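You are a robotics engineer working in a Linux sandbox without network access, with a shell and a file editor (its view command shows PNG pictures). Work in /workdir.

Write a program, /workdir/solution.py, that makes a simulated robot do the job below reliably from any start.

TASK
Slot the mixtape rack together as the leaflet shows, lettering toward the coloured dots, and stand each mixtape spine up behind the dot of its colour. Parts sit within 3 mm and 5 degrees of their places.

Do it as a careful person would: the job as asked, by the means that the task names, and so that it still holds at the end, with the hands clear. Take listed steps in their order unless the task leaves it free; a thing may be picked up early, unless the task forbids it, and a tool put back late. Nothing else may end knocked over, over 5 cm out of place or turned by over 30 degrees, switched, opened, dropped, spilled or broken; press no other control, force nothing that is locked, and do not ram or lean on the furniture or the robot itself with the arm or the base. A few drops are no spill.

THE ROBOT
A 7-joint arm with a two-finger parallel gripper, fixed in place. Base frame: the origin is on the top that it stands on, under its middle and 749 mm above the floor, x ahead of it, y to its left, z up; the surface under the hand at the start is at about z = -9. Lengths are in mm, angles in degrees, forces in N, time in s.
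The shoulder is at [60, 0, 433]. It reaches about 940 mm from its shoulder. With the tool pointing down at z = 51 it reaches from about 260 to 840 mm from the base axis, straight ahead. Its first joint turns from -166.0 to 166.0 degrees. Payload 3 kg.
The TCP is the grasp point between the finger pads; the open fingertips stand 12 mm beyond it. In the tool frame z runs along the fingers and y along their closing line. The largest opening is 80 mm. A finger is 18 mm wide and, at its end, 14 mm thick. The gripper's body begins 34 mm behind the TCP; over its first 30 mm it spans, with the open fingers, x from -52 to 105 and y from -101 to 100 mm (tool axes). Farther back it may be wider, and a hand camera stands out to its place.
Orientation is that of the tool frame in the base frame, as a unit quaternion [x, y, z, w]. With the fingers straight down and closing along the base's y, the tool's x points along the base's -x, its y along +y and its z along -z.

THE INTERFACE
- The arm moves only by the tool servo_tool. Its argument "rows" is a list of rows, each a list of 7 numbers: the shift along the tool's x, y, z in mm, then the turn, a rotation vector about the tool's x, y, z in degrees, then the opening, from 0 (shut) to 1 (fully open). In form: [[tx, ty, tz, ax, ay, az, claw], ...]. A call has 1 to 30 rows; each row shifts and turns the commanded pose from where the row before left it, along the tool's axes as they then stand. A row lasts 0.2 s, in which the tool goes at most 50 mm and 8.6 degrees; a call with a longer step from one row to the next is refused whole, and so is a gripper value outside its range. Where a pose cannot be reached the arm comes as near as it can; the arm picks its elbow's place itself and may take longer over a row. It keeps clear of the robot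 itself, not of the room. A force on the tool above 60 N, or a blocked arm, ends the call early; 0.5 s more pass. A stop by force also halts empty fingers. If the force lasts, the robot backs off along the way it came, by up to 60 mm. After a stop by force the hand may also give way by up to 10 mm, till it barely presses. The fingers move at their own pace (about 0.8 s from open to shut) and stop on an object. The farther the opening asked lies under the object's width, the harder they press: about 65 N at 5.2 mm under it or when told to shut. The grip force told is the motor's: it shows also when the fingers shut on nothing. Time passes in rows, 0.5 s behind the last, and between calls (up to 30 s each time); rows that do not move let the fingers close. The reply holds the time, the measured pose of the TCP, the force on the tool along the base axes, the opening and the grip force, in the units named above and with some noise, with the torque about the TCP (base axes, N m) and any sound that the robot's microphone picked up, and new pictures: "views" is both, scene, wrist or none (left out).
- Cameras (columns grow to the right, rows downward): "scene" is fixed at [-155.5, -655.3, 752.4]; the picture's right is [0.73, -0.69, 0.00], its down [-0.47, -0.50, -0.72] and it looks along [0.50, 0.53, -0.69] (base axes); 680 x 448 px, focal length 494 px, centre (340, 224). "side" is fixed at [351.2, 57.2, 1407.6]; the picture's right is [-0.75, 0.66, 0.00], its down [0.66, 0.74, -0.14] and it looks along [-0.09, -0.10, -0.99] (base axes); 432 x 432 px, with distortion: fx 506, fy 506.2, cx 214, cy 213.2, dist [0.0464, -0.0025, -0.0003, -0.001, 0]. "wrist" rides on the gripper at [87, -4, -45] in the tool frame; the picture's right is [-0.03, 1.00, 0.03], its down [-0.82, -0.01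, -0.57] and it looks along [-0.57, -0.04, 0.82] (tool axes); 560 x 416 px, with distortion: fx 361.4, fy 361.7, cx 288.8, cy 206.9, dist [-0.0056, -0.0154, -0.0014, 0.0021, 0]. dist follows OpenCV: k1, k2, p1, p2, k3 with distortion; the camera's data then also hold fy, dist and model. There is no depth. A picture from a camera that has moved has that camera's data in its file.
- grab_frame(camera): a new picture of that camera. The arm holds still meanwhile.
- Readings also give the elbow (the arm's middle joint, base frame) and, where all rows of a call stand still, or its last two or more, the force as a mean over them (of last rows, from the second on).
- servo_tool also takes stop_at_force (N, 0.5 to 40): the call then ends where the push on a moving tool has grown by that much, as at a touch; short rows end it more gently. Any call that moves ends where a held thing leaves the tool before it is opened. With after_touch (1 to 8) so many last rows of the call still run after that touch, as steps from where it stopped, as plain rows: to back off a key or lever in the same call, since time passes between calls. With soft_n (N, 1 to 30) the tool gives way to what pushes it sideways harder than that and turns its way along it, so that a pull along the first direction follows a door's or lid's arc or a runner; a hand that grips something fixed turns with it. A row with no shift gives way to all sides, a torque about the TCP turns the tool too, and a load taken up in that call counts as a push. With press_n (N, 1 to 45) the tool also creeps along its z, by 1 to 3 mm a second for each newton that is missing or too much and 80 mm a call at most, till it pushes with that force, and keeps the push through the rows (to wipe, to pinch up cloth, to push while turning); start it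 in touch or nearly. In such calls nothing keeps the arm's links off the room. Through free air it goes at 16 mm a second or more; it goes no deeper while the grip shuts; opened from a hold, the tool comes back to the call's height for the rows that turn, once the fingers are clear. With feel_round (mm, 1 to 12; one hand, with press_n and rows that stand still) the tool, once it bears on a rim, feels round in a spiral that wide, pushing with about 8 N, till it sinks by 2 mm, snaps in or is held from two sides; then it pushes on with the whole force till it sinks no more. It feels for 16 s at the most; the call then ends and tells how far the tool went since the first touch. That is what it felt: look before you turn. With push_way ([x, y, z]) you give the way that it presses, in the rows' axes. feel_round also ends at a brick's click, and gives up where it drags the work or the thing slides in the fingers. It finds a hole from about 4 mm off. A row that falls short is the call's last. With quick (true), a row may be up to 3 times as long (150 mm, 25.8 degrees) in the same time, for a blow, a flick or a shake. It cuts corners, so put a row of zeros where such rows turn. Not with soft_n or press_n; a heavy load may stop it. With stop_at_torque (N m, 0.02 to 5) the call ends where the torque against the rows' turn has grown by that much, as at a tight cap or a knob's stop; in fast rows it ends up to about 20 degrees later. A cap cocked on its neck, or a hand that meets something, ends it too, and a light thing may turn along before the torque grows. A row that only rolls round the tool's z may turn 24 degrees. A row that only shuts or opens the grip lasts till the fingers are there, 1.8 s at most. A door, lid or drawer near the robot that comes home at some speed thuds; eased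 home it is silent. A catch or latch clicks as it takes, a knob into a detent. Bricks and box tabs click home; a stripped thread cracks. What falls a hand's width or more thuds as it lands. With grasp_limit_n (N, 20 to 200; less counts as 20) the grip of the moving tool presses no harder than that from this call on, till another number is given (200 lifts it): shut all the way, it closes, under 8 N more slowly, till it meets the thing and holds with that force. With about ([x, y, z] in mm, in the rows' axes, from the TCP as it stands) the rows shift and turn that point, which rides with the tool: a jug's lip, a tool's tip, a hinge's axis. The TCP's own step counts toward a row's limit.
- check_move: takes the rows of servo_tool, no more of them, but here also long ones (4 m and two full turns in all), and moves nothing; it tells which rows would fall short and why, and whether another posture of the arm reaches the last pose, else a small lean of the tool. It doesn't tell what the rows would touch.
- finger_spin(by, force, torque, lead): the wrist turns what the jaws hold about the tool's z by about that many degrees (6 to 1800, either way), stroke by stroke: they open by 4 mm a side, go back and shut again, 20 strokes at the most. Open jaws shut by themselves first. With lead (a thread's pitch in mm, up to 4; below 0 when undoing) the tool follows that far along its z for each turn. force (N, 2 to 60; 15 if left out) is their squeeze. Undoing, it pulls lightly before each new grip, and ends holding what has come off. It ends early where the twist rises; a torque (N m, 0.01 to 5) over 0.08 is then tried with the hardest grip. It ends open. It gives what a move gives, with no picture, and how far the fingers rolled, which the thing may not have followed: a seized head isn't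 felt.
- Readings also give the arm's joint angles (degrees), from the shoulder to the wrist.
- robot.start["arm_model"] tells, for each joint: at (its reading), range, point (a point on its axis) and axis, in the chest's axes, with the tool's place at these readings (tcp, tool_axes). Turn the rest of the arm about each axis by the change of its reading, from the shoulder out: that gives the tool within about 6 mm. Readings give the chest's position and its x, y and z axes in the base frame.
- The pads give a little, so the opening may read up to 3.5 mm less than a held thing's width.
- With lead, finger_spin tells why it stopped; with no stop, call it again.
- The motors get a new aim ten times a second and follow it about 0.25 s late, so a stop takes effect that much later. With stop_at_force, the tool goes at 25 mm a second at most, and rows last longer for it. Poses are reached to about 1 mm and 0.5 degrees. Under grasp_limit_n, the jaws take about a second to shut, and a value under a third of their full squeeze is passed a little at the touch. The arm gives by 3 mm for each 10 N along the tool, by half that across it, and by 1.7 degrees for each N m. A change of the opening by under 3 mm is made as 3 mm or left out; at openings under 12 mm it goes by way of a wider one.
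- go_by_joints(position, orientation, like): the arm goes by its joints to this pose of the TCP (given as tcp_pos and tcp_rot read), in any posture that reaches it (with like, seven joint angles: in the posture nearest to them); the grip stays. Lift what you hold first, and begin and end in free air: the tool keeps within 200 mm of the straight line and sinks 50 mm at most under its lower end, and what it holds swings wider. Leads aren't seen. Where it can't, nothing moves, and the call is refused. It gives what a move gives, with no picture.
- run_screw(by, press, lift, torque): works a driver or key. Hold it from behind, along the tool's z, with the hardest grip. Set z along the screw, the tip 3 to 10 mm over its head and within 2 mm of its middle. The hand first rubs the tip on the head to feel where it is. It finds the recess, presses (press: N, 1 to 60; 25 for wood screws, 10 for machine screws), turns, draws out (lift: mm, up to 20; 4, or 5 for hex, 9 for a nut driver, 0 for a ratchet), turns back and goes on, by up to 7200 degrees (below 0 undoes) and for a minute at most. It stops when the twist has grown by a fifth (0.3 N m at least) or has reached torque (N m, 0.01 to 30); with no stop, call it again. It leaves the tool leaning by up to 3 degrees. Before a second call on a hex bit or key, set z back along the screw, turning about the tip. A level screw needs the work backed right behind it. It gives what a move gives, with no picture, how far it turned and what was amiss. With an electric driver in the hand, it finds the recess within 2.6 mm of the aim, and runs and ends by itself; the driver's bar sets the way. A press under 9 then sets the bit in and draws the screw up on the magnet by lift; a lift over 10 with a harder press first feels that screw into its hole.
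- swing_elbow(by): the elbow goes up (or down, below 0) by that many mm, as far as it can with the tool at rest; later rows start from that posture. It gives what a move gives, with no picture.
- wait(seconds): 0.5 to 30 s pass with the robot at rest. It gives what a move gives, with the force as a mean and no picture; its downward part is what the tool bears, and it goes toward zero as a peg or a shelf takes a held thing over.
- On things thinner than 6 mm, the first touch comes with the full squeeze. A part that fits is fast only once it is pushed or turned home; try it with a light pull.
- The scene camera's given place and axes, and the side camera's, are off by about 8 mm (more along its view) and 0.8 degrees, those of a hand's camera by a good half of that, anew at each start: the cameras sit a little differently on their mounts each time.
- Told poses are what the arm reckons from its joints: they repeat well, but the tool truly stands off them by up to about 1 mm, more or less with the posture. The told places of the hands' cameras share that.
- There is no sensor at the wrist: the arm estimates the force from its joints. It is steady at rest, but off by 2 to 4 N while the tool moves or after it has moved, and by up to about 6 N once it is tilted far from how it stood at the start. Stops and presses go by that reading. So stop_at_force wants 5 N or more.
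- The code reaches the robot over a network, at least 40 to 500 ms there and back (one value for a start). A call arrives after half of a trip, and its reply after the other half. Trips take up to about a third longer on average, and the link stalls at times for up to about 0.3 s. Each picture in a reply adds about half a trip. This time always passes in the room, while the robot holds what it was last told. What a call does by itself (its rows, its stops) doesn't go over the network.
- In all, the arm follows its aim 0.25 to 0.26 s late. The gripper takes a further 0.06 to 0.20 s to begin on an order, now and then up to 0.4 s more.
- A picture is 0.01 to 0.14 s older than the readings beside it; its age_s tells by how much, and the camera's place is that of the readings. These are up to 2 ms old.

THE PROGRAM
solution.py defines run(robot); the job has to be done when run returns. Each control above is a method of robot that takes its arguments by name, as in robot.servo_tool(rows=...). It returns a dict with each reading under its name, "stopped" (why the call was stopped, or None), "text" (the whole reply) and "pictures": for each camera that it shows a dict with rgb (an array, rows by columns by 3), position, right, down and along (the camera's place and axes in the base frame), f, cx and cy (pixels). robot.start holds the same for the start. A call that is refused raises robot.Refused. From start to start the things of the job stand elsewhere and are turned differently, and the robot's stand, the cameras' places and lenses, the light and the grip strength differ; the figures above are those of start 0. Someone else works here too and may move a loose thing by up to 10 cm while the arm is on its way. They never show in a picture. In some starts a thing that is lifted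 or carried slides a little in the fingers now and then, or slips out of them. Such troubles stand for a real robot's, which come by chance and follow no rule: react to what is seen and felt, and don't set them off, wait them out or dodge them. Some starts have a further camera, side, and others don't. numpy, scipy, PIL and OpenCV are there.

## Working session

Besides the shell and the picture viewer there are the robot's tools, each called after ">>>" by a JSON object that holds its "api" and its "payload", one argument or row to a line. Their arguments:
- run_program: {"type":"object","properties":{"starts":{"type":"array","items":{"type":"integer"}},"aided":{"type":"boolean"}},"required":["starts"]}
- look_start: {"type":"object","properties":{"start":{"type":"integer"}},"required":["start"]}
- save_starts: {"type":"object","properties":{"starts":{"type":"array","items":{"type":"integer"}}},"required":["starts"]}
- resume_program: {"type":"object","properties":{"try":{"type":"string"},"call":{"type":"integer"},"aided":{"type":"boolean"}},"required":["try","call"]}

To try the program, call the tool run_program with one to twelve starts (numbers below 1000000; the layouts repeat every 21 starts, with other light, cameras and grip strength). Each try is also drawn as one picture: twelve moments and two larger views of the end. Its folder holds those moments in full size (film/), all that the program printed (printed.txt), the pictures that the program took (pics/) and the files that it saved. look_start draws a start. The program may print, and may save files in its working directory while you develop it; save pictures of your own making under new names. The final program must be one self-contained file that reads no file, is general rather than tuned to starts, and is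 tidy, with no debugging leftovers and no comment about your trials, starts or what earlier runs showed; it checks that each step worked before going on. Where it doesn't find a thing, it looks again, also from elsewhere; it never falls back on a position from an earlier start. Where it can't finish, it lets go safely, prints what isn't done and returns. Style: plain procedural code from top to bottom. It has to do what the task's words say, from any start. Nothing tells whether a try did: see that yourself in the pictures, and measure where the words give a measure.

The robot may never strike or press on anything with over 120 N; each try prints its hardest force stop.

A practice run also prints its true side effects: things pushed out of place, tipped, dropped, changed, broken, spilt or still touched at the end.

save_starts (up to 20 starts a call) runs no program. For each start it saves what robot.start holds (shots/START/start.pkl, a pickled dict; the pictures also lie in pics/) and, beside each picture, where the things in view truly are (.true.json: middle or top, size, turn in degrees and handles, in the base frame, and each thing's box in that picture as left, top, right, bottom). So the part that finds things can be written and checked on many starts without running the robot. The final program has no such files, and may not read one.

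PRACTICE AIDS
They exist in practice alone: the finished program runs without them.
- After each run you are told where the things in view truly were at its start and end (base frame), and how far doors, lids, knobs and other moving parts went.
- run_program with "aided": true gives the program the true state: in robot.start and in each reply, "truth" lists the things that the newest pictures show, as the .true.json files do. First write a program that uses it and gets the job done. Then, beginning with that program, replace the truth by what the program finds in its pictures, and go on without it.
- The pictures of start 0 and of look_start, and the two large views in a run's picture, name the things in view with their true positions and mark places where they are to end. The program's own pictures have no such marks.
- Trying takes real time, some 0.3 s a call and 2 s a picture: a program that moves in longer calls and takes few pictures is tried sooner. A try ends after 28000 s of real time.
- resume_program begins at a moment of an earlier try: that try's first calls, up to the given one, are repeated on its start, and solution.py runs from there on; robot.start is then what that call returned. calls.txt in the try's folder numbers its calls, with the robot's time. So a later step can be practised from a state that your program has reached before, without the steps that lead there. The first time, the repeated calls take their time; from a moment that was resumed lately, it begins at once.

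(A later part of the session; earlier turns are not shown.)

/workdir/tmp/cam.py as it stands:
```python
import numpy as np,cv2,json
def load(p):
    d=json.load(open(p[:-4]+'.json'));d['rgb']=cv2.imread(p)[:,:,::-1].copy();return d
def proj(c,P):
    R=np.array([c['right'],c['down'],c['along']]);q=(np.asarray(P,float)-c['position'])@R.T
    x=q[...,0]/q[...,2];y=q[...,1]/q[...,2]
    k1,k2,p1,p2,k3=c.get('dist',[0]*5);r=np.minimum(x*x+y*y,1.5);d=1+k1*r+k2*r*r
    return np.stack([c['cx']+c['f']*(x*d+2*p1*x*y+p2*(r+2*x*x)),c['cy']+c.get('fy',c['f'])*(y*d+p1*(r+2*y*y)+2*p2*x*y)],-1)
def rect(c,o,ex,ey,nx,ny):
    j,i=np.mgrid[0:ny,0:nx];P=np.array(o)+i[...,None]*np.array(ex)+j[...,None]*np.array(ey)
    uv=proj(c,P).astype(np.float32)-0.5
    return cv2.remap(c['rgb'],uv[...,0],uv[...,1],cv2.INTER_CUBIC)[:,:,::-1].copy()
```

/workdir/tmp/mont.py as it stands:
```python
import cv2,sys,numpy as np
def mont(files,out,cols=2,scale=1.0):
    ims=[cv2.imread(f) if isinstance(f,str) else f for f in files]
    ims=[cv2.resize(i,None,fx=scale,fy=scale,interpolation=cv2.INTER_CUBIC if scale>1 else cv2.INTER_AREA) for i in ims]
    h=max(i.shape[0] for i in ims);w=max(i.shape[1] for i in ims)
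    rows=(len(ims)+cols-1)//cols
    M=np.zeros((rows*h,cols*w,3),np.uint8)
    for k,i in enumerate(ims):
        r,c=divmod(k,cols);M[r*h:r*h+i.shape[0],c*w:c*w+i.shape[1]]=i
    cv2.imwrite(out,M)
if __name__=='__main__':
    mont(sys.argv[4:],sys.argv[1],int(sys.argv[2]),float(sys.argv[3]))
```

```bash
cd /workdir; wc -l src/*; cat src/a_head.py src/b_shapes.py src/c_fit.py
```

```text
   59 src/a_head.py
   72 src/b_shapes.py
  230 src/c_fit.py
   34 src/d_find.py
  111 src/e_arm.py
  181 src/f_move.py
   76 src/h_grasp.py
  763 total
"""Slots the mixtape rack together and stands each mixtape behind the dot of its colour.

Lengths are in mm and angles in degrees. A pose is a 4 x 4 matrix. A part's own frame has its origin in
the middle of its lower edge, x along it, y through its thickness and z up. The base has its dots at -x.
"""
import itertools

import cv2
import numpy as np
from scipy.optimize import linear_sum_assignment
from scipy.sparse.csgraph import dijkstra
from scipy.spatial import cKDTree
from scipy.spatial.transform import Rotation


# ---------------------------------------------------------------- poses

def shift(x=0.0, y=0.0, z=0.0):
    pose = np.eye(4)
    pose[:3, 3] = x, y, z
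    return pose


def turn(x=0.0, y=0.0, z=0.0):
    pose = np.eye(4)
    pose[:3, :3] = Rotation.from_rotvec([x, y, z], degrees=True).as_matrix()
    return pose


def pose_of(six):
    return shift(*six[:3]) @ turn(*six[3:])


def six_of(pose):
    return np.r_[pose[:3, 3], Rotation.from_matrix(pose[:3, :3]).as_rotvec(degrees=True)]


def inverse(pose):
    return np.linalg.inv(pose)


def moved(pose, points):
    return np.asarray(points, float) @ np.swapaxes(pose[..., :3, :3], -1, -2) + pose[..., None, :3, 3]


def apart(a, b):
    """Distance and angle between two poses."""
    six = six_of(inverse(a) @ b)
    return np.linalg.norm(six[:3]), np.linalg.norm(six[3:])


def heading(pose):
    return np.degrees(np.arctan2(pose[1, 0], pose[0, 0]))


def unit(vectors):
    return vectors / np.maximum(np.linalg.norm(vectors, axis=-1, keepdims=True), 1e-9)


# ---------------------------------------------------------------- the kit's shapes, up to a scale that is measured

SLOTS = (168.25, 56.1, -56.1, -168.25)
BAYS = tuple(middle + step for middle in (112.17, 0, -112.17) for step in (35, 0, -35))
BASE_TOP, RIB_TOP, DOT_X, NOTCH_X = 21, 33, -71, 61.1
SEAT_Z = {"divider": 5, "sign": 29.7, "rail": 29.7, "tape": BASE_TOP}
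UPRIGHT = turn(x=90)
ACROSS = turn(z=90) @ turn(x=90)


def prism(frame, half, *loops):
    """Outlines in a frame's xy plane, drawn out by `half` to both sides."""
    loops = [np.array(loop, float) for loop in loops]
    return {"frame": frame, "half": half, "from": np.concatenate(loops),
            "to": np.concatenate([np.roll(loop, -1, 0) for loop in loops])}


def rectangle(x0, x1, y0, y1):
    return [(x0, y0), (x1, y0), (x1, y1), (x0, y1)]


def mirrored(half_outline):
    return half_outline + [(-x, y) for x, y in reversed(half_outline)]


def notch(middle, half, mouth, floor, bevel=2.5):
    """A notch with a bevelled mouth, as a piece of an outline that runs towards +x."""
    lip = mouth + np.sign(floor - mouth) * bevel
    return [(middle - half - bevel, mouth), (middle - half, lip), (middle - half, floor),
            (middle + half, floor), (middle + half, lip), (middle + half + bevel, mouth)]


def shape(prisms):
    """Prisms, their bounds, and points spread over their edges."""
    starts, ends = [], []
    for part in prisms:
        a, b = ([moved(part["frame"], np.c_[corners, np.full(len(corners), side * part["half"])]) for side in (-1, 1)]
                for corners in (part["from"], part["to"]))
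        starts += [a[0], a[1], a[0]]
        ends += [b[0], b[1], a[1]]
    starts, spans = np.concatenate(starts), np.concatenate(ends) - np.concatenate(starts)
    lengths = np.linalg.norm(spans, axis=1)
    counts = np.where(lengths < 3, 0, np.maximum(3, lengths // 3)).astype(int)
    edge = np.repeat(np.arange(len(counts)), counts)
    along = np.concatenate([np.arange(1, n + 1) / (n + 1) for n in counts])
    return {"prisms": prisms, "points": starts[edge] + spans[edge] * along[:, None], "tangents": unit(spans)[edge],
            "edge": edge, "weights": counts[edge] ** -0.5, "half": np.ptp(starts, axis=0) / 2}


def base_shape():
    plate = prism(shift(z=BASE_TOP / 2), BASE_TOP / 2, rectangle(-79.9, 79.9, -185, 185),
                  *[rectangle(-35.45, 35.45, y - 4.3, y + 4.3) for y in SLOTS])
    ribs = [((a + b) / 2, 8.25, 6) for a, b in zip(BAYS, BAYS[1:]) if a - b < 36]
    ribs += [(y + side * 8.8, 3, 0.7) for y in SLOTS for side in (-1, 1) if abs(y + side) < SLOTS[0]]
    return shape([plate] + [prism(shift(y=y) @ ACROSS, 40.1, mirrored([(foot, BASE_TOP), (top, RIB_TOP)]))
                            for y, foot, top in ribs])


def divider_shape():
    outline = [(33.5, 0), (35, 1.5), (35, 16), (78, 16), (78, 61)] + notch(NOTCH_X, 3.45, 61, 42.8)[::-1]
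    return shape([prism(UPRIGHT, 4, mirrored(outline))])


def board_shape(height):
    notches = notch(SLOTS[1], 4.6, 0, 18.2) + notch(SLOTS[0], 4.6, 0, 18.2)
    return shape([prism(UPRIGHT, 3, mirrored(notches + [(185, 0), (185, height - 4), (181, height)]))])


SHAPES = {"base": base_shape(), "divider": divider_shape(), "sign": board_shape(100), "rail": board_shape(36),
          "tape": shape([prism(UPRIGHT, 8.45, rectangle(-54.45, 54.45, 0, 70))])}


# ---------------------------------------------------------------- pictures

def told_camera(picture):
    pose = shift(*picture["position"])
    pose[:3, :3] = Rotation.from_matrix(np.array([picture["right"], picture["down"], picture["along"]]).T).as_matrix()
    return pose


def told_tool(reply):
    pose = shift(*reply["tcp_pos"])
    pose[:3, :3] = Rotation.from_quat(reply["tcp_rot"]).as_matrix()
    return pose


def view_of(picture):
    image = np.asarray(picture["rgb"], np.float32)
    smooth = cv2.GaussianBlur(image, (0, 0), 0.6)
    return {"image": smooth, "camera": told_camera(picture), "dist": picture.get("dist", [0] * 5),
            "focal": np.array([picture["f"], picture.get("fy", picture["f"])]),
            "centre": np.array([picture["cx"], picture["cy"]]) - 0.5,
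            "grain": np.median(np.linalg.norm(np.diff(smooth, axis=1), axis=2))}


def wrist_view(world, picture, width):
    view = view_of(picture)
    view.update(tool=view["camera"] @ inverse(world["told_mount"]), slack=np.eye(4), width=width)
    view["camera"] = view["tool"] @ world["mount"]
    return view


def pixels(view, points):
    """Pixels of points that are given in the camera's frame."""
    depth = np.maximum(points[..., 2], 1e-3)
    x, y = points[..., 0] / depth, points[..., 1] / depth
    k1, k2, p1, p2, k3 = view["dist"]
    a, b = np.clip(x, -1.2, 1.2), np.clip(y, -0.9, 0.9)
    r = a * a + b * b
    gain = 1 + r * (k1 + r * (k2 + r * k3))
    bent = np.stack([x * gain + 2 * p1 * a * b + p2 * (r + 2 * a * a),
                     y * gain + 2 * p2 * a * b + p1 * (r + 2 * b * b)], -1)
    return np.clip(bent * view["focal"] + view["centre"], -9999, 9999)


def project(view, points):
    return pixels(view, moved(inverse(view["camera"]), points))


def in_picture(view, spots, border=2):
    rows, columns = view["image"].shape[:2]
    return np.all((spots >= border) & (spots <= np.array([columns, rows]) - 1 - border), -1)


def colours_at(view, spots):
    """Colours at a two-dimensional array of pixels."""
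    return cv2.remap(view["image"], spots.astype(np.float32), None, cv2.INTER_LINEAR, borderMode=cv2.BORDER_REPLICATE)


def rays(view, spots):
    flat = (np.asarray(spots, float).reshape(-1, 1, 2) - view["centre"]) / view["focal"]
    flat = cv2.undistortPoints(flat, np.eye(3), np.array(view["dist"], float)).reshape(-1, 2)
    return unit(np.c_[flat, np.ones(len(flat))] @ view["camera"][:3, :3].T)


def on_level(view, spots, z):
    """Where the rays through these pixels meet the level z."""
    eye, ways = view["camera"][:3, 3], rays(view, spots)
    return eye + ways * ((z - eye[2]) / np.minimum(ways[:, 2:], -1e-3))


# ---------------------------------------------------------------- fitting shapes to the edges in pictures

# How far a pose may be off, along and about its own axes.
ARM_SLACK = np.array([0.5, 0.5, 0.5, 0.08, 0.08, 0.08])
MOUNT_SPREAD = np.array([4, 4, 6, 0.7, 0.7, 0.7])


def placed(world, thing, view):
    """What takes a thing's shape to its place and size at the time of a picture."""
    pose = view["tool"] @ view["slack"] @ thing["pose"] if thing.get("held") else thing["pose"]
    return pose @ np.diag([world["scale"]] * 3 + [1])


def blocked(part, pose, eye, points):
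    """Which points a prism hides from the eye."""
    back = inverse(pose @ part["frame"])
    eye, points = moved(back, [eye]), moved(back, points)
    ways = points - 0.5 * unit(points - eye) - eye + 1e-7
    low, high = np.r_[part["from"].min(0), -part["half"]], np.r_[part["from"].max(0), part["half"]]
    enter = np.maximum(np.minimum((low - eye) / ways, (high - eye) / ways).max(1), 0)
    leave = np.minimum(np.maximum((low - eye) / ways, (high - eye) / ways).min(1), 1)
    hidden = leave > enter + 2e-5
    if hidden.any():
        start = (eye + ways * (enter[:, None] + 1e-5))[hidden, None, :2]
        way = (ways * (leave - enter)[:, None])[hidden, None, :2]
        a, b = part["from"] - start, part["to"] - start
        side_a, side_b = (way[..., 0] * c[..., 1] - way[..., 1] * c[..., 0] for c in (a, b))
        crossing = (side_a > 0) != (side_b > 0)
        where = (a[..., 0] * b[..., 1] - a[..., 1] * b[..., 0]) / np.where(crossing, side_b - side_a, 1)
        crossing &= where > 0
        hidden[hidden] = (crossing.sum(1) % 2 == 1) | (crossing & (where < 1)).any(1)
    return hidden


def visible(world, view, points, things):
    """Which points lie in the picture, hidden neither by these things nor by the robot."""
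    screens = [(part, placed(world, thing, view)) for thing in things for part in SHAPES[thing["kind"]]["prisms"]]
    screens += [(prism(pose, half[2] + 3, rectangle(-half[0] - 3, half[0] + 3, -half[1] - 3, half[1] + 3)), np.eye(4))
                for pose, half in STAND]
    if "tool" in view:
        finger = np.array([(0.3, 14), (16, 14), (17, -4), (31, -24), (31, -40), (0.3, -40)]) + [view["width"] / 2, 0]
        screens += [(prism(ACROSS, 12, finger * [side, 1]), view["tool"] @ view["slack"]) for side in (-1, 1)]
    seen = in_picture(view, project(view, points), 4)
    for part, pose in screens:
        if seen.any():
            seen[seen] = ~blocked(part, pose, view["camera"][:3, 3], points[seen])
    return seen


def edge_hits(world, view, thing, things, reach):
    """For the points on a thing's edges that should be seen, the edge in the picture within `reach` pixels."""
    form, pose = SHAPES[thing["kind"]], placed(world, thing, view)
    index = np.flatnonzero(visible(world, view, moved(pose, form["points"]), things))
    spots = project(view, moved(pose, form["points"][index]))
    steps = project(view, moved(pose, form["points"][index] + form["tangents"][index])) - spots
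    long_enough = np.linalg.norm(steps, axis=1) > 0.35
    index, spots, steps = index[long_enough], spots[long_enough], steps[long_enough]
    if len(index) < 6:
        return None
    tangents = unit(steps)
    normals = tangents[:, ::-1] * [1, -1]

    # The search stops half way to the next edge of the same thing.
    near = cKDTree(spots).query(spots, min(24, len(index)))[1]
    gaps = spots[near] - spots[:, None]
    beside = np.einsum("nkc,nc->nk", gaps, normals)
    rival = ((form["edge"][index][near] != form["edge"][index][:, None])
             & (abs(np.einsum("nkc,nc->nk", tangents[near], tangents)) > 0.9)
             & (abs(np.einsum("nkc,nc->nk", gaps, tangents)) < 1.8 * np.linalg.norm(steps, axis=1)[:, None]))
    upper = np.where(rival & (beside >= 0), beside, 99).min(1)
    lower = np.where(rival & (beside < 0), beside, -99).max(1)

    offsets = np.arange(-reach - 1, reach + 1.1, 0.5)
    line = spots[:, None] + offsets[:, None] * normals[:, None]
    profile = sum(colours_at(view, line + step * tangents[:, None]) for step in (-1.5, 0, 1.5)) / 3
    slope = np.linalg.norm(profile[:, 2:] - profile[:, :-2], axis=2)
    before, here, after, offsets = slope[:, :-2], slope[:, 1:-1], slope[:, 2:], offsets[2:-2]
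    floor = 0.8 + 1.1 * view["grain"]
    peak = (here >= before) & (here > after) & (here > floor)
    own = (offsets <= upper[:, None] / 2 + 0.3) & (offsets >= lower[:, None] / 2 - 0.3)
    merit = (peak & own) * np.sqrt(here) * np.exp(-(offsets / reach) ** 2)
    rows, best = np.arange(len(index)), merit.argmax(1)
    found = merit[rows, best] > 0
    a, b, c = before[rows, best], here[rows, best], after[rows, best]
    miss = offsets[best] + 0.25 * (c - a) / np.maximum(2 * b - a - c, 1e-6)
    crowding = np.clip((np.minimum(upper, -lower) - 1.5) / 3, 0.15, 1)
    weights = form["weights"][index] * crowding * b * b / (b * b + 9 * floor * floor)
    return {"view": view, "thing": thing, "index": index[found], "normals": normals[found], "weights": weights[found],
            "spots": (spots + miss[:, None] * normals)[found], "expected": index,
            "confirmed": (peak & (abs(offsets) <= 1.1)).any(1)}


def misses_and_slopes(world, hit):
    """How far the shape lies off the edges found, and how that changes with mount, scale, arm slack and pose."""
    view, thing = hit["view"], hit["thing"]
    held = thing.get("held", False)
    own = SHAPES[thing["kind"]]["points"][hit["index"]] * world["scale"]
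    to_tool = thing["pose"] if held else inverse(view["tool"] @ view["slack"]) @ thing["pose"]
    in_tool = moved(to_tool, own)
    in_camera = moved(inverse(world["mount"]), in_tool)
    misses = ((pixels(view, in_camera) - hit["spots"]) * hit["normals"]).sum(1)
    pull = hit["normals"] * view["focal"] / in_camera[:, 2:]
    by_camera = np.c_[pull, -(pull * in_camera[:, :2]).sum(1) / in_camera[:, 2]]
    by_tool = by_camera @ world["mount"][:3, :3].T
    by_own = by_tool @ to_tool[:3, :3]
    mount, slack, pose = (np.c_[g, np.radians(np.cross(p, g))]
                          for p, g in ((in_camera, -by_camera), (in_tool, -by_tool), (own, by_own)))
    slopes = np.c_[mount, (own * by_own).sum(1) / world["scale"], slack * (not held), pose]
    return misses, slopes, np.hypot(0.35, 0.1 * np.linalg.norm(pull, axis=1))


def adjust(world, views, things, hits, reach, calibrate):
    """Moves the things, within their "spread" about their "prior", till their edges lie on those found."""
    first_thing = 7 + 6 * len(views)
    slack = ARM_SLACK if len(views) > 1 else ARM_SLACK * 1e-3
    spread = np.concatenate([np.r_[MOUNT_SPREAD, 0.05] * (1 if calibrate else 1e-5)]
                            + [slack] * len(views) + [thing["spread"] for thing in things])
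    for _ in range(3):
        strain = np.concatenate([np.r_[six_of(inverse(world["told_mount"]) @ world["mount"]), 0] * calibrate]
                                + [six_of(view["slack"]) for view in views]
                                + [six_of(inverse(thing["prior"]) @ thing["pose"]) for thing in things])
        matrix, vector = np.diag(spread ** -2.0), strain / spread ** 2
        for v, t, hit in hits:
            misses, slopes, noise = misses_and_slopes(world, hit)
            weights = hit["weights"] / noise ** 2 / (1 + (misses / np.maximum(1.5 * noise, reach / 3)) ** 2)
            columns = np.r_[0:7, 7 + 6 * v:13 + 6 * v, first_thing + 6 * t:first_thing + 6 * t + 6]
            matrix[np.ix_(columns, columns)] += slopes.T @ (slopes * weights[:, None])
            vector[columns] += slopes.T @ (misses * weights)
        step = -np.linalg.solve(matrix, vector)
        if calibrate:
            world["mount"] = world["mount"] @ pose_of(step[:6])
            world["scale"] += step[6]
        for view, six in zip(views, step[7:first_thing].reshape(-1, 6)):
            view["slack"] = view["slack"] @ pose_of(six)
            view["camera"] = view["tool"] @ view["slack"] @ world["mount"]
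        for thing, six in zip(things, step[first_thing:].reshape(-1, 6)):
            thing["pose"] = thing["pose"] @ pose_of(six)


def all_hits(world, views, things, others, reach):
    hits = [(v, t, edge_hits(world, view, thing, things + others, reach))
            for v, view in enumerate(views) for t, thing in enumerate(things)]
    return [entry for entry in hits if entry[2]]


def fit(world, views, things, others=(), reaches=(10, 6, 4, 2.5, 2), calibrate=False):
    """Fits things to pictures. Each gets a "match": the share of its edges that the pictures confirm."""
    for reach in reaches:
        hits = all_hits(world, views, things, list(others), reach)
        adjust(world, views, things, hits, reach, calibrate)
    for t, thing in enumerate(things):
        weights = [(SHAPES[thing["kind"]]["weights"][hit["expected"]], hit["confirmed"]) for _, k, hit in hits if k == t]
        thing["shown"] = sum(w.sum() for w, _ in weights)
        thing["match"] = sum(w[good].sum() for w, good in weights) / max(thing["shown"], 5)
    return hits


def guess(kind, pose, spread, held=False):
    return {"kind": kind, "pose": pose, "prior": pose, "spread": np.array(spread, float), "held": held}
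```

```bash
cd /workdir; cat src/d_find.py src/e_arm.py
```

```text
# ---------------------------------------------------------------- finding things

def flat_picture(view, frame, xs, ys):
    """The picture as it lies on a grid in a frame's xy plane, and where the picture covers that grid."""
    spots = project(view, moved(frame, np.stack([*np.meshgrid(xs, ys), np.zeros((len(ys), len(xs)))], -1)))
    return colours_at(view, spots), in_picture(view, spots)


def base_pattern(scale, step):
    """The base from above: light wood with dark ribs, on a darker ground."""
    x, y = np.meshgrid(np.arange(-96, 96) + 0.5, np.arange(-204, 204) + 0.5)
    x, y = abs(x) / scale, y / scale
    rib = (x < 40) & (abs(y) < 172) & (abs(y[..., None] - np.array(BAYS)).min(-1) > 9)
    pattern = np.where((x < 80) & (abs(y) < 185), np.where(rib, 0.3, 1.0), 0.45).astype(np.float32)
    return cv2.resize(pattern, None, fx=1 / step, fy=1 / step, interpolation=cv2.INTER_AREA)


def base_candidates(view, middle, radius, headings, scales, step):
    """Poses round `middle` at which the picture looks like the base, as (likeness, pose), the best first."""
    grid = np.arange(-radius, radius, step) + step / 2
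    patterns = [base_pattern(scale, step) for scale in scales]
    found = []
    for angle in headings:
        frame = shift(*middle) @ turn(z=angle)
        colours, covered = flat_picture(view, frame @ shift(z=BASE_TOP + 3), grid, grid)
        wood = np.sqrt(np.maximum(colours @ np.float32([1, 0.5, -0.7]), 0))
        wood[~covered] = wood[covered].mean() if covered.any() else 0
        wood[::2, ::2] += 1
        for pattern in patterns:
            _, likeness, _, corner = cv2.minMaxLoc(cv2.matchTemplate(wood, pattern, cv2.TM_CCOEFF_NORMED))
            found.append((likeness, frame @ shift(*(np.add(corner, np.divide(pattern.shape[::-1], 2)) * step - radius))))
    return sorted(found, key=lambda entry: -entry[0])


# ---------------------------------------------------------------- the arm and what it must keep clear of

def box(x0, x1, y0, y1, z0, z1):
    low, high = np.array([x0, y0, z0], float), np.array([x1, y1, z1], float)
    return shift(*(low + high) / 2), (high - low) / 2


SHOULDER, UPPER_ARM, FOREARM, WRIST = np.array([(60, 0, 433), (82.5, 0, 316), (-82.5, 0, 384), (-88, 0, 207)])
JOINT_RANGE = np.array([(-164, 164), (-99, 99), (-164, 164), (30, 174), (-164, 164), (-33, 125), (-209, 119)], float)
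STAND = [box(-195, 150, -130, 215, 70, 100), box(-95, 132, -80, 80, 100, 240), box(-190, -135, 145, 200, 100, 1000)]
HAND = [box(-23, 23, -102, 102, -60, -34), box(-32, 32, -102, 102, -105, -60), box(-45, 45, -92, 92, -150, -105),
        box(-53, -25, -19, 19, -95, -51), box(62, 116, -22, 22, -85, -38), box(25, 70, -10, 10, -100, -62)]
# Balls round the links: the link's number, the middle in the link's frame, the radius.
BALLS = np.array([(1, 0, -75, 0, 58), (1, 0, -25, 0, 60), (1, 0, -30, -70, 60), (1, 0, 0, -120, 60), (1, 0, 0, -170, 60),
                  (2, 0, 25, 0, 60), (2, 0, 75, 0, 58), (2, 0, 30, 70, 60), (2, 0, 0, 120, 58), (2, 0, 0, 170, 58),
                  (3, 0, 0, 230, 58), (3, 82, 55, 316, 56), (4, 0, -55, 0, 56), (4, -80, 0, 80, 58),
                  (5, 0, 0, -230, 56), (5, 0, 45, -170, 48), (5, 0, 85, -110, 36), (5, 0, 90, -55, 38),
                  (5, 0, 82, 0, 50), (5, 0, 35, 0, 50), (6, 0, -5, 0, 50), (6, -88, 0, -35, 48), (6, -88, 0, 25, 48)], float)
TRUNK, FAR_LINKS = BALLS[:, 0] <= 2, BALLS[:, 0] >= 5


def about(axis, angles):
    """Rotation matrices about y (axis 1) or z (axis 2) for angles in radians."""
    angles = np.asarray(angles, float)
    i, j = (axis + 1) % 3, (axis + 2) % 3
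    matrix = np.zeros(angles.shape + (3, 3))
    matrix[..., axis, axis] = 1
    matrix[..., i, i] = matrix[..., j, j] = np.cos(angles)
    matrix[..., j, i], matrix[..., i, j] = np.sin(angles), -np.sin(angles)
    return matrix


def arm_at(postures):
    """The tool's poses and the balls' middles for rows of joint angles."""
    angles = np.radians(np.atleast_2d(postures))
    rotation, origin = np.eye(3), np.tile(SHOULDER, (len(angles), 1))
    balls = np.zeros((len(angles), len(BALLS), 3))
    for joint, offset in enumerate((None, None, UPPER_ARM, FOREARM, None, WRIST, None)):
        rotation = rotation @ about(2 - joint % 2, angles[:, joint])
        own = BALLS[:, 0] == joint + 1
        balls[:, own] = origin[:, None] + BALLS[own, 1:4] @ rotation.transpose(0, 2, 1)
        if offset is not None:
            origin = origin + rotation @ offset
    tools = np.tile(np.eye(4), (len(angles), 1, 1))
    tools[:, :3, :3], tools[:, :3, 3] = rotation, origin
    return tools, balls


def postures_for(tool, step=3.0):
    """Rows of joint angles that bring the tool to a pose, one for each `step` of the last joint and each branch."""
    q7 = np.radians(np.repeat(np.arange(*JOINT_RANGE[6], step), 4))
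    wrist_branch, shoulder_branch = np.tile([1, 1, -1, -1], len(q7) // 4), np.tile([1, -1], len(q7) // 2)
    sixth = tool[:3, :3] @ about(2, -q7)
    span = np.einsum("nij,ni->nj", sixth, tool[:3, 3] - sixth @ WRIST - SHOULDER)
    upper, fore = np.linalg.norm(UPPER_ARM), np.linalg.norm(FOREARM)
    with np.errstate(invalid="ignore"):
        q4 = (np.arccos(((span ** 2).sum(1) - upper ** 2 - fore ** 2) / (2 * upper * fore))
              + np.arccos(UPPER_ARM @ FOREARM / upper / fore))
        in_fourth = about(1, -q4) @ UPPER_ARM + FOREARM
        q6 = (wrist_branch * np.arccos(in_fourth[:, 2] / np.hypot(span[:, 0], span[:, 2]))
              - np.arctan2(span[:, 0], span[:, 2]))
        in_fifth = np.einsum("nij,nj->ni", about(1, q6), span)
        q5 = np.arctan2(0, in_fourth[:, 0]) - np.arctan2(in_fifth[:, 1], in_fifth[:, 0])
        third = sixth @ about(1, -q6) @ about(2, -q5) @ about(1, -q4)
        q2 = shoulder_branch * np.arccos(third[:, 2, 2])
        q1 = np.arctan2(shoulder_branch * third[:, 1, 2], shoulder_branch * third[:, 0, 2])
        q3 = np.arctan2(shoulder_branch * third[:, 2, 1], -shoulder_branch * third[:, 2, 0])
        postures = (np.degrees(np.c_[q1, q2, q3, q4, q5, q6, q7]) - JOINT_RANGE[:, 0]) % 360 + JOINT_RANGE[:, 0]
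        return postures[np.all((postures > JOINT_RANGE[:, 0] + 2) & (postures < JOINT_RANGE[:, 1] - 2), 1)]


def stacked(boxes):
    return np.array([pose for pose, _ in boxes]), np.array([half for _, half in boxes])


def box_gap(carriers, carried, boxes):
    """For each carrier pose, the least gap between the boxes that it carries and the fixed boxes."""
    (own, own_half), (fixed, fixed_half) = stacked(carried), stacked(boxes)
    relative = inverse(np.asarray(carriers)[:, None] @ own)[:, :, None] @ fixed
    other = np.swapaxes(relative[..., :3, :3], -1, -2)
    crossed = np.cross(np.eye(3)[:, None], other[..., None, :, :]).reshape(other.shape[:-2] + (9, 3))
    axes = np.concatenate([np.broadcast_to(np.eye(3), other.shape), other, unit(crossed + 1e-6)], -2)
    gaps = (abs(axes @ relative[..., :3, 3:]) - abs(axes) @ own_half[:, None, :, None]
            - abs(axes @ relative[..., :3, :3]) @ fixed_half[:, :, None])
    return gaps.max((3, 4)).min((1, 2))


def ball_gap(middles, radii, boxes):
    poses, halves = stacked(boxes)
    beyond = abs(moved(inverse(poses), middles[:, None])) - halves[:, None]
    return (np.linalg.norm(np.maximum(beyond, 0), axis=-1) - radii).min((1, 2))


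def arm_gap(postures, boxes, carried):
    """For each posture, the least gap of the links to the boxes, the stand, each other and what the tool carries."""
    tools, balls = arm_at(postures)
    radii = BALLS[:, 4]
    between = np.linalg.norm(balls[:, TRUNK, None] - balls[:, None, FAR_LINKS], axis=-1)
    return np.min([ball_gap(balls[:, ~TRUNK], radii[~TRUNK], boxes + STAND),
                   ball_gap(moved(inverse(tools), balls[:, TRUNK]), radii[TRUNK], carried),
                   (between - radii[TRUNK, None] - radii[FAR_LINKS]).min((1, 2))], 0)


def awkwardness(postures):
    """Least with the elbow up and all joints far from their ends."""
    room = np.minimum(postures - JOINT_RANGE[:, 0], JOINT_RANGE[:, 1] - postures)
    q2, q3 = np.radians(postures[:, 1:3]).T
    return (3 * (np.maximum(1 - room / [25, 25, 25, 12, 25, 25, 25], 0) ** 2).sum(1) + 2 * (np.sin(q2) * np.sin(q3)) ** 2
            + (postures[:, 2] / 110) ** 2 + (postures[:, 4] / 110) ** 2)
```

```bash
cd /workdir; cat src/f_move.py src/h_grasp.py; cat tmp/dev.py tmp/feas.py
```

```text
# ---------------------------------------------------------------- moving

TRAVEL_HEIGHT = 135


class Trouble(Exception):
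    """A step did not work."""


def size_of(world, kind):
    return 2 * SHAPES[kind]["half"] * world["scale"]


def bounds(world, thing):
    half = size_of(world, thing["kind"]) / 2
    return thing["pose"] @ shift(z=half[2]), half


def fingers(width):
    return [box(-9, 9, -width / 2 - 14, width / 2 + 14, -8, 12), box(-11, 11, -width / 2 - 26, width / 2 + 26, -34, -16)]


def carried_boxes(world):
    return HAND + fingers(world["opening"]) + [bounds(world, thing) for thing in world["things"] if thing["held"]]


def obstacles(world, but=None):
    """Boxes round the things, the table, and the whole strip behind the kit in which the leaflet leans."""
    boxes = [bounds(world, thing) for thing in world["things"] if thing is not but and not thing["held"]]
    boxes.append(box(-2000, 2000, -2000, 2000, -500, world["level"]))
    if "kit" in world:
        pose, half = box(0, 150, -600, 600, 0, 335)
        boxes.append((world["kit"] @ shift(x=172) @ turn(y=30) @ pose, half))
    return boxes


def note(world, reply, aim):
    """Keeps a reply, and the pose from which the next rows count."""
    tool = told_tool(reply)
    distance, angle = apart(aim, tool)
    world.update(reply=reply, tool=tool, posture=np.array(reply["joint angles"]),
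                 aim=aim if distance < 1.5 and angle < 0.8 and not reply["stopped"] else tool)


def rows_to(start, goal, opening, pace):
    six = six_of(inverse(start) @ goal)
    count = int(max(1, np.ceil(np.linalg.norm(six[:3]) / pace), np.ceil(np.linalg.norm(six[3:]) / min(pace / 2, 7))))
    return [[*(turn(*-six[3:] * row / count)[:3, :3] @ six[:3] / count).tolist(), *(six[3:] / count).tolist(),
             float(opening) / 80] for row in range(count)]


def slide(robot, world, *legs, **options):
    """Straight moves, each leg a (pose, mm a row). Tells whether the last pose was reached."""
    rows, goal = [], world["aim"]
    for pose, pace in legs:
        rows += rows_to(goal, pose, world["opening"], pace)
        goal = pose
    for first in range(0, len(rows), 30):
        reply = robot.servo_tool(rows=rows[first:first + 30], **options)
        if reply["stopped"] or "out of reach" in reply["text"]:
            break
    note(world, reply, goal)
    distance, angle = apart(goal, world["tool"])
    return not reply["stopped"] and distance < 2.5 and angle < 1.5


def set_opening(robot, world, opening):
    world["opening"] = opening
    note(world, robot.servo_tool(rows=[[0, 0, 0, 0, 0, 0, float(opening) / 80]] * 2), world["aim"])
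    return world["reply"]["gripper_width"]


def posture_chain(world, tools, carried):
    """The handiest clear postures in which the arm follows these poses, as far as it can, and what they cost."""
    boxes, chains, costs = obstacles(world), None, None
    for tool in tools:
        postures = postures_for(tool)
        if not len(postures):
            break
        gaps = arm_gap(postures, boxes, carried)
        own = awkwardness(postures) + 6 * np.maximum(1 - gaps / 40, 0) ** 2 + np.where(gaps < 3, np.inf, 0)
        if chains is None:
            longer, totals = postures[:, None], own + np.linalg.norm(postures - world["posture"], axis=1) / 600
        else:
            steps = abs(postures[:, None] - chains[:, -1]).max(2)
            ways = costs + np.where(steps < 30, (steps / 8) ** 2, np.inf)
            longer, totals = np.concatenate([chains[ways.argmin(1)], postures[:, None]], 1), own + ways.min(1)
        if totals.min() == np.inf:
            break
        chains, costs = longer, totals
    if chains is None:
        return np.inf, []
    return costs.min() / chains.shape[1] + 3 * (len(tools) - chains.shape[1]), chains[costs.argmin()]


def way_is_clear(world, start, goal, height):
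    """Whether the arm keeps its distance from everything while its joints run straight to another posture."""
    postures = np.linspace(start, goal, int(abs(goal - start).max() / 4) + 5)
    tools, boxes, carried = arm_at(postures)[0], obstacles(world), carried_boxes(world)
    gone = np.r_[0, np.cumsum(np.linalg.norm(np.diff(tools[:, :3, 3], axis=0), axis=1))]
    lean = np.degrees(np.arccos(np.clip(-tools[:, 2, 2], -1, 1)))
    gaps = np.minimum(box_gap(tools, carried, boxes + STAND), arm_gap(postures, boxes, carried))
    above = box_gap(tools, carried, [box(-2000, 2000, -2000, 2000, -2000, world["level"])])
    return lean.max() < max(lean[0], lean[-1]) + 25 and all(
        np.all(room >= np.minimum(wanted, np.minimum(room[0] + rise * gone, room[-1] + rise * (gone[-1] - gone)) - 3))
        for room, wanted, rise in ((gaps, 25, 0.08), (above, height - 15, 0.5)))


def route(world, goal, height):
    """Postures that lead clear of everything to the goal posture, or None."""
    if way_is_clear(world, world["posture"], goal, height):
        return [goal]
    nodes, carried = [world["posture"], goal], carried_boxes(world)
    ends = arm_at(nodes)[0]
    middle = ends.mean(0)[:3, 3]
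    for posture, tool in zip(nodes[:2], ends):
        outward = unit((tool[:3, 3] - SHOULDER) * [1, 1, 0])
        for rise, out, along in itertools.product((30, 90, 180, 300), (-70, 0, 70, 160), (0, 1)):
            options = postures_for(shift(*outward * out + (middle - tool[:3, 3]) * along + [0, 0, rise]) @ tool, 6.0)
            if len(options):
                nodes.append(options[(np.linalg.norm(options - posture, axis=1) + 30 * awkwardness(options)).argmin()])
    nodes = np.array(nodes)
    gaps = np.minimum(box_gap(arm_at(nodes)[0], carried, obstacles(world) + STAND), arm_gap(nodes, obstacles(world), carried))
    nodes = nodes[(gaps > 25) | (np.arange(len(nodes)) < 2)]
    lengths = np.linalg.norm(nodes[:, None] - nodes, axis=2) + 30
    for _ in range(500):
        distances, towards = dijkstra(lengths, indices=1, return_predecessors=True)
        if distances[0] > 1e5:
            break
        path = [0]
        while path[-1] != 1:
            path.append(towards[path[-1]])
        bad = next(((a, b) for a, b in zip(path, path[1:]) if not way_is_clear(world, nodes[a], nodes[b], height)), None)
        if bad is None:
            return list(nodes[path[1:]])
        lengths[bad] = lengths[bad[::-1]] = 1e6
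    return None


def travel(robot, world, goal):
    """Goes through free air to a posture."""
    postures = route(world, goal, TRAVEL_HEIGHT if "kit" in world else 340) or route(world, goal, 0)
    if postures is None:
        raise Trouble("there is no clear way for the arm")
    for posture, tool in zip(postures, arm_at(postures)[0]):
        try:
            note(world, robot.go_by_joints(position=tool[:3, 3].tolist(), like=posture.tolist(),
                                           orientation=Rotation.from_matrix(tool[:3, :3]).as_quat().tolist()), tool)
        except robot.Refused as refusal:
            raise Trouble(f"the arm refused a move ({refusal})") from None
        if world["reply"]["stopped"]:
            raise Trouble(f"the arm was stopped on its way ({world['reply']['stopped']})")


def snap(robot, world):
    return wrist_view(world, robot.grab_frame(camera="wrist")["pictures"]["wrist"], world["reply"]["gripper_width"])


def look(robot, world, target, distance, bearing, slant):
    """A picture of a point from a handy pose near this distance, compass bearing and slant from the vertical."""
    choices, carried = [], carried_boxes(world)
    changes = itertools.product((0, -20, 20, -45, 45, -90, 90, 180), (0, -12, 12, 25), (0, -40, 50, 120))
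    for price, swing, tip, back in sorted((abs(s) / 25 + abs(t) / 15 + abs(b) / 50, s, t, b) for s, t, b in changes):
        if choices and price > min(cost for cost, _ in choices):
            break
        camera = (shift(*target) @ turn(z=bearing + swing + 90) @ turn(x=180 - slant - tip) @ shift(z=-distance - back))
        tool = camera @ inverse(world["told_mount"])
        if box_gap([tool], carried, obstacles(world) + STAND)[0] > 25:
            cost, postures = posture_chain(world, [tool], carried)
            choices += [(cost + price, posture) for posture in postures]
    for _, posture in sorted(choices, key=lambda choice: choice[0])[:4]:
        try:
            travel(robot, world, posture)
        except Trouble:
            if world["reply"]["stopped"]:
                raise
            continue
        return snap(robot, world)
    raise Trouble("the hand camera can't be brought over the place")


# ---------------------------------------------------------------- choosing a grip

GRIP_DEPTH = {"divider": 7, "sign": 8, "rail": 6, "tape": 5}
FINGER_ROOM = {"divider": 14, "sign": 16, "rail": 14, "tape": 5.5}


def raised(pose, height):
    return shift(z=height) @ pose


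def seats(world, job):
    """The poses in the rack that are right for a job's part."""
    base, kind = world["base"]["pose"], job["kind"]
    seat = base @ shift(*np.r_[job["at"], SEAT_Z[kind]] * world["scale"]) @ turn(z=-90 * (kind in ("sign", "rail")))
    return [seat] if kind == "sign" else [seat, seat @ turn(z=180)]


def way_out(world, thing):
    """Shifts that take a part out of its holder, and from under the robot's stand where that overhangs it."""
    pose, half = bounds(world, thing)
    for aside in (0, -15, 15, -30, 30, -45, 45):
        sideways = unit(pose[:3, 1] * [1, 1, 0]) * aside
        way = [shift(z=18)] + [shift(*sideways + [0, 0, height]) for height in range(20, 150, 20)]
        if box_gap(way[1:], [(pose, half)], STAND).min() > 8:
            return way
    return [shift(z=height) for height in range(20, 150, 20)]


def way_in():
    return [shift(z=height) for height in range(20, 130, 20)]


def ladder(world, kind, grip, pose, way):
    """What it costs to hold a part at a pose and along a way from there, and the postures for that."""
    part = bounds(world, {"kind": kind, "pose": inverse(grip)})
    return posture_chain(world, np.array([np.eye(4)] + way) @ pose @ grip, HAND + [part])


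def crampedness(world, thing, grip, pose, way):
    boxes, tools = obstacles(world, thing) + STAND, np.array([np.eye(4)] + way[:4]) @ pose @ grip
    gap = min(box_gap(tools, HAND, boxes).min(),
              box_gap(tools, fingers(size_of(world, thing["kind"])[1]), boxes).min() * 3 + 10)
    return 6 * max(1 - gap / 12, 0) ** 2 if gap > 1 else np.inf


def choose_grip(world, thing, goals, refused=()):
    """The tool's pose on a part, the part's lean as it is gripped, and which of the goals to take it to."""
    kind = thing["kind"]
    length, _, height = size_of(world, kind)
    leave, best = way_out(world, thing), (np.inf,)
    step, usual = (15, 45) if length > 200 else (7, 16)
    most = int((length / 2 - 18) // step)
    for leans in ((0,), (-3, 3, -6, 6)):
        options = []
        for offset, flip, pitch in itertools.product(range(-most, most + 1), (0, 180), (0, -10, 10, -20, 20, -30, 30)):
            grip = shift(offset * step, 0, height - GRIP_DEPTH[kind]) @ turn(z=flip) @ turn(y=180 + pitch)
            if not any(np.allclose(grip, other) for other in refused):
                options += [((offset * step / usual) ** 2 + abs(pitch) / 7 + lean ** 2 / 4, grip, lean, number)
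                            for lean in leans for number in range(len(goals))]
        for price, grip, lean, number in sorted(options, key=lambda option: option[0]):
            ends, tops = ((thing["pose"] @ turn(x=lean), leave), (goals[number], way_in())), []
            for pose, way in ends:
                price += crampedness(world, thing, grip, pose, way) if price < best[0] else 0
            for pose, way in ends:
                if price < best[0]:
                    cost, postures = ladder(world, kind, grip, pose, way)
                    price += cost
                    tops += list(postures[-1:])
            if len(tops) == 2 and price + np.linalg.norm(tops[0] - tops[1]) / 200 < best[0]:
                best = (price + np.linalg.norm(tops[0] - tops[1]) / 200, grip, lean, number)
        if best[0] < np.inf:
            world["price"] = best[0]
            return best[1:]
    raise Trouble("no grip reaches both the part and its place")


import sys,glob,json,pickle,os,time;sys.path.insert(0,'/workdir/tmp')
from cam import load
from mont import mont
for _f in sorted(glob.glob('/workdir/src/[a-y]_*.py')): exec(compile(open(_f).read(),_f,'exec'))
np.set_printoptions(suppress=True,precision=2,linewidth=170)
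def draw(world,view,things,scale=2,others=()):
    im=cv2.resize(np.clip(255*(view['image']/255)**0.7,0,255).astype(np.uint8)[:,:,::-1],None,fx=scale,fy=scale,interpolation=cv2.INTER_CUBIC)
    for t in things:
        h=edge_hits(world,view,t,things+list(others),2)
        if not h: continue
        uv=(project(view,moved(placed(world,t,view),SHAPES[t['kind']]['points'][h['expected']]))+.5)*scale-.5
        for p,g in zip(uv,h['confirmed']): cv2.circle(im,(int(p[0]*4),int(p[1]*4)),3,(0,255,0) if g else (0,0,255),-1,cv2.LINE_AA,2)
    return im
KIND={'rack divider':'divider','front rail':'rail','rack sign':'sign','tape rack base':'base'}
def truth_things(T):
    out=[]
    for t in T:
        k=KIND.get(t['name'],'tape' if t['name'].endswith('mixtape') else None)
        if k: out.append(dict(guess(k,shift(*t['centre'][:2],t['foot_top_z'][0])@turn(z=t['yaw']+(90 if k=='base' else 0)),[1,1,1,.2 if k=='base' else 2,.2,1]),name=t['name']))
    return out
def shot(s):
    st=pickle.load(open(f'/workdir/shots/{s}/start.pkl','rb'));T=json.load(open(f'/workdir/shots/{s}/pics/000_scene.true.json'))['things']
    things=truth_things(T);sg=[t for t in things if t['kind']=='sign'][0];scale=[t for t in T if t['name']=='rack sign'][0]['size'][0]/370
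    if not any(t['kind']=='base' for t in things): things.append(dict(guess('base',sg['pose']@turn(z=-90)@shift(x=-131.5*scale),[1]*6),name='base'))
    return st,things,scale
SHOTS=sorted(int(x) for x in os.listdir('/workdir/shots'))
exec(open('tmp/dev.py').read())
for s in ([int(a) for a in sys.argv[1:]] or SHOTS):
    st,things,scale=shot(s);b=[t for t in things if t['kind']=='base'][0];t0=time.time()
    world=dict(things=things,base=b,kit=b['pose'],scale=scale,level=b['pose'][2,3],posture=np.array(st['joint angles']),opening=20)
    jobs=[(dict(kind='divider',at=(0,y)),t) for y,t in zip(SLOTS,[t for t in things if t['kind']=='divider'])]
    g=lambda n:[t for t in things if t['name'].startswith(n)][0]
    jobs+=[(dict(kind='sign',at=(NOTCH_X,0)),g('rack sign')),(dict(kind='rail',at=(-NOTCH_X,0)),g('front'))]
    jobs+=[(dict(kind='tape',at=(0,y)),g(n)) for y,n in zip(BAYS,'red orange yellow green teal blue purple pink white'.split())]
    o=''
    for j,t in jobs:
        G=seats(world,j)
        try:
            grip,lean,k=choose_grip(world,t,G)
            c1,A=ladder(world,t['kind'],grip,t['pose']@turn(x=lean),way_out(world,t));c2,B=ladder(world,t['kind'],grip,G[k],[shift(z=z) for z in range(20,130,20)])
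            r0=route(world,A[min(5,len(A)-1)],135)
            world['posture']=A[-1];t.update(held=True,pose=inverse(grip));r=route(world,B[-1],135);world['posture']=B[min(4,len(B)-1)]
            pitch=np.degrees(np.arcsin(grip[0,2]))
            if world['price']>7.5 or lean or len(A)<9 or len(B)<7 or not r or not r0 or len(r)>2: o+=f" {t['name'].replace('rack ','')[:4]}({grip[0,3]:.0f},{pitch:.0f},{lean},c{world['price']:.0f},{len(A)}{len(B)},r{len(r0 or [])}{len(r or [])})"
        except Trouble as e: o+=f" {t['name']}:NONE";k=0
        t.update(held=False,pose=G[k])
    print(s,o,f'{time.time()-t0:.0f}s',flush=True)
```

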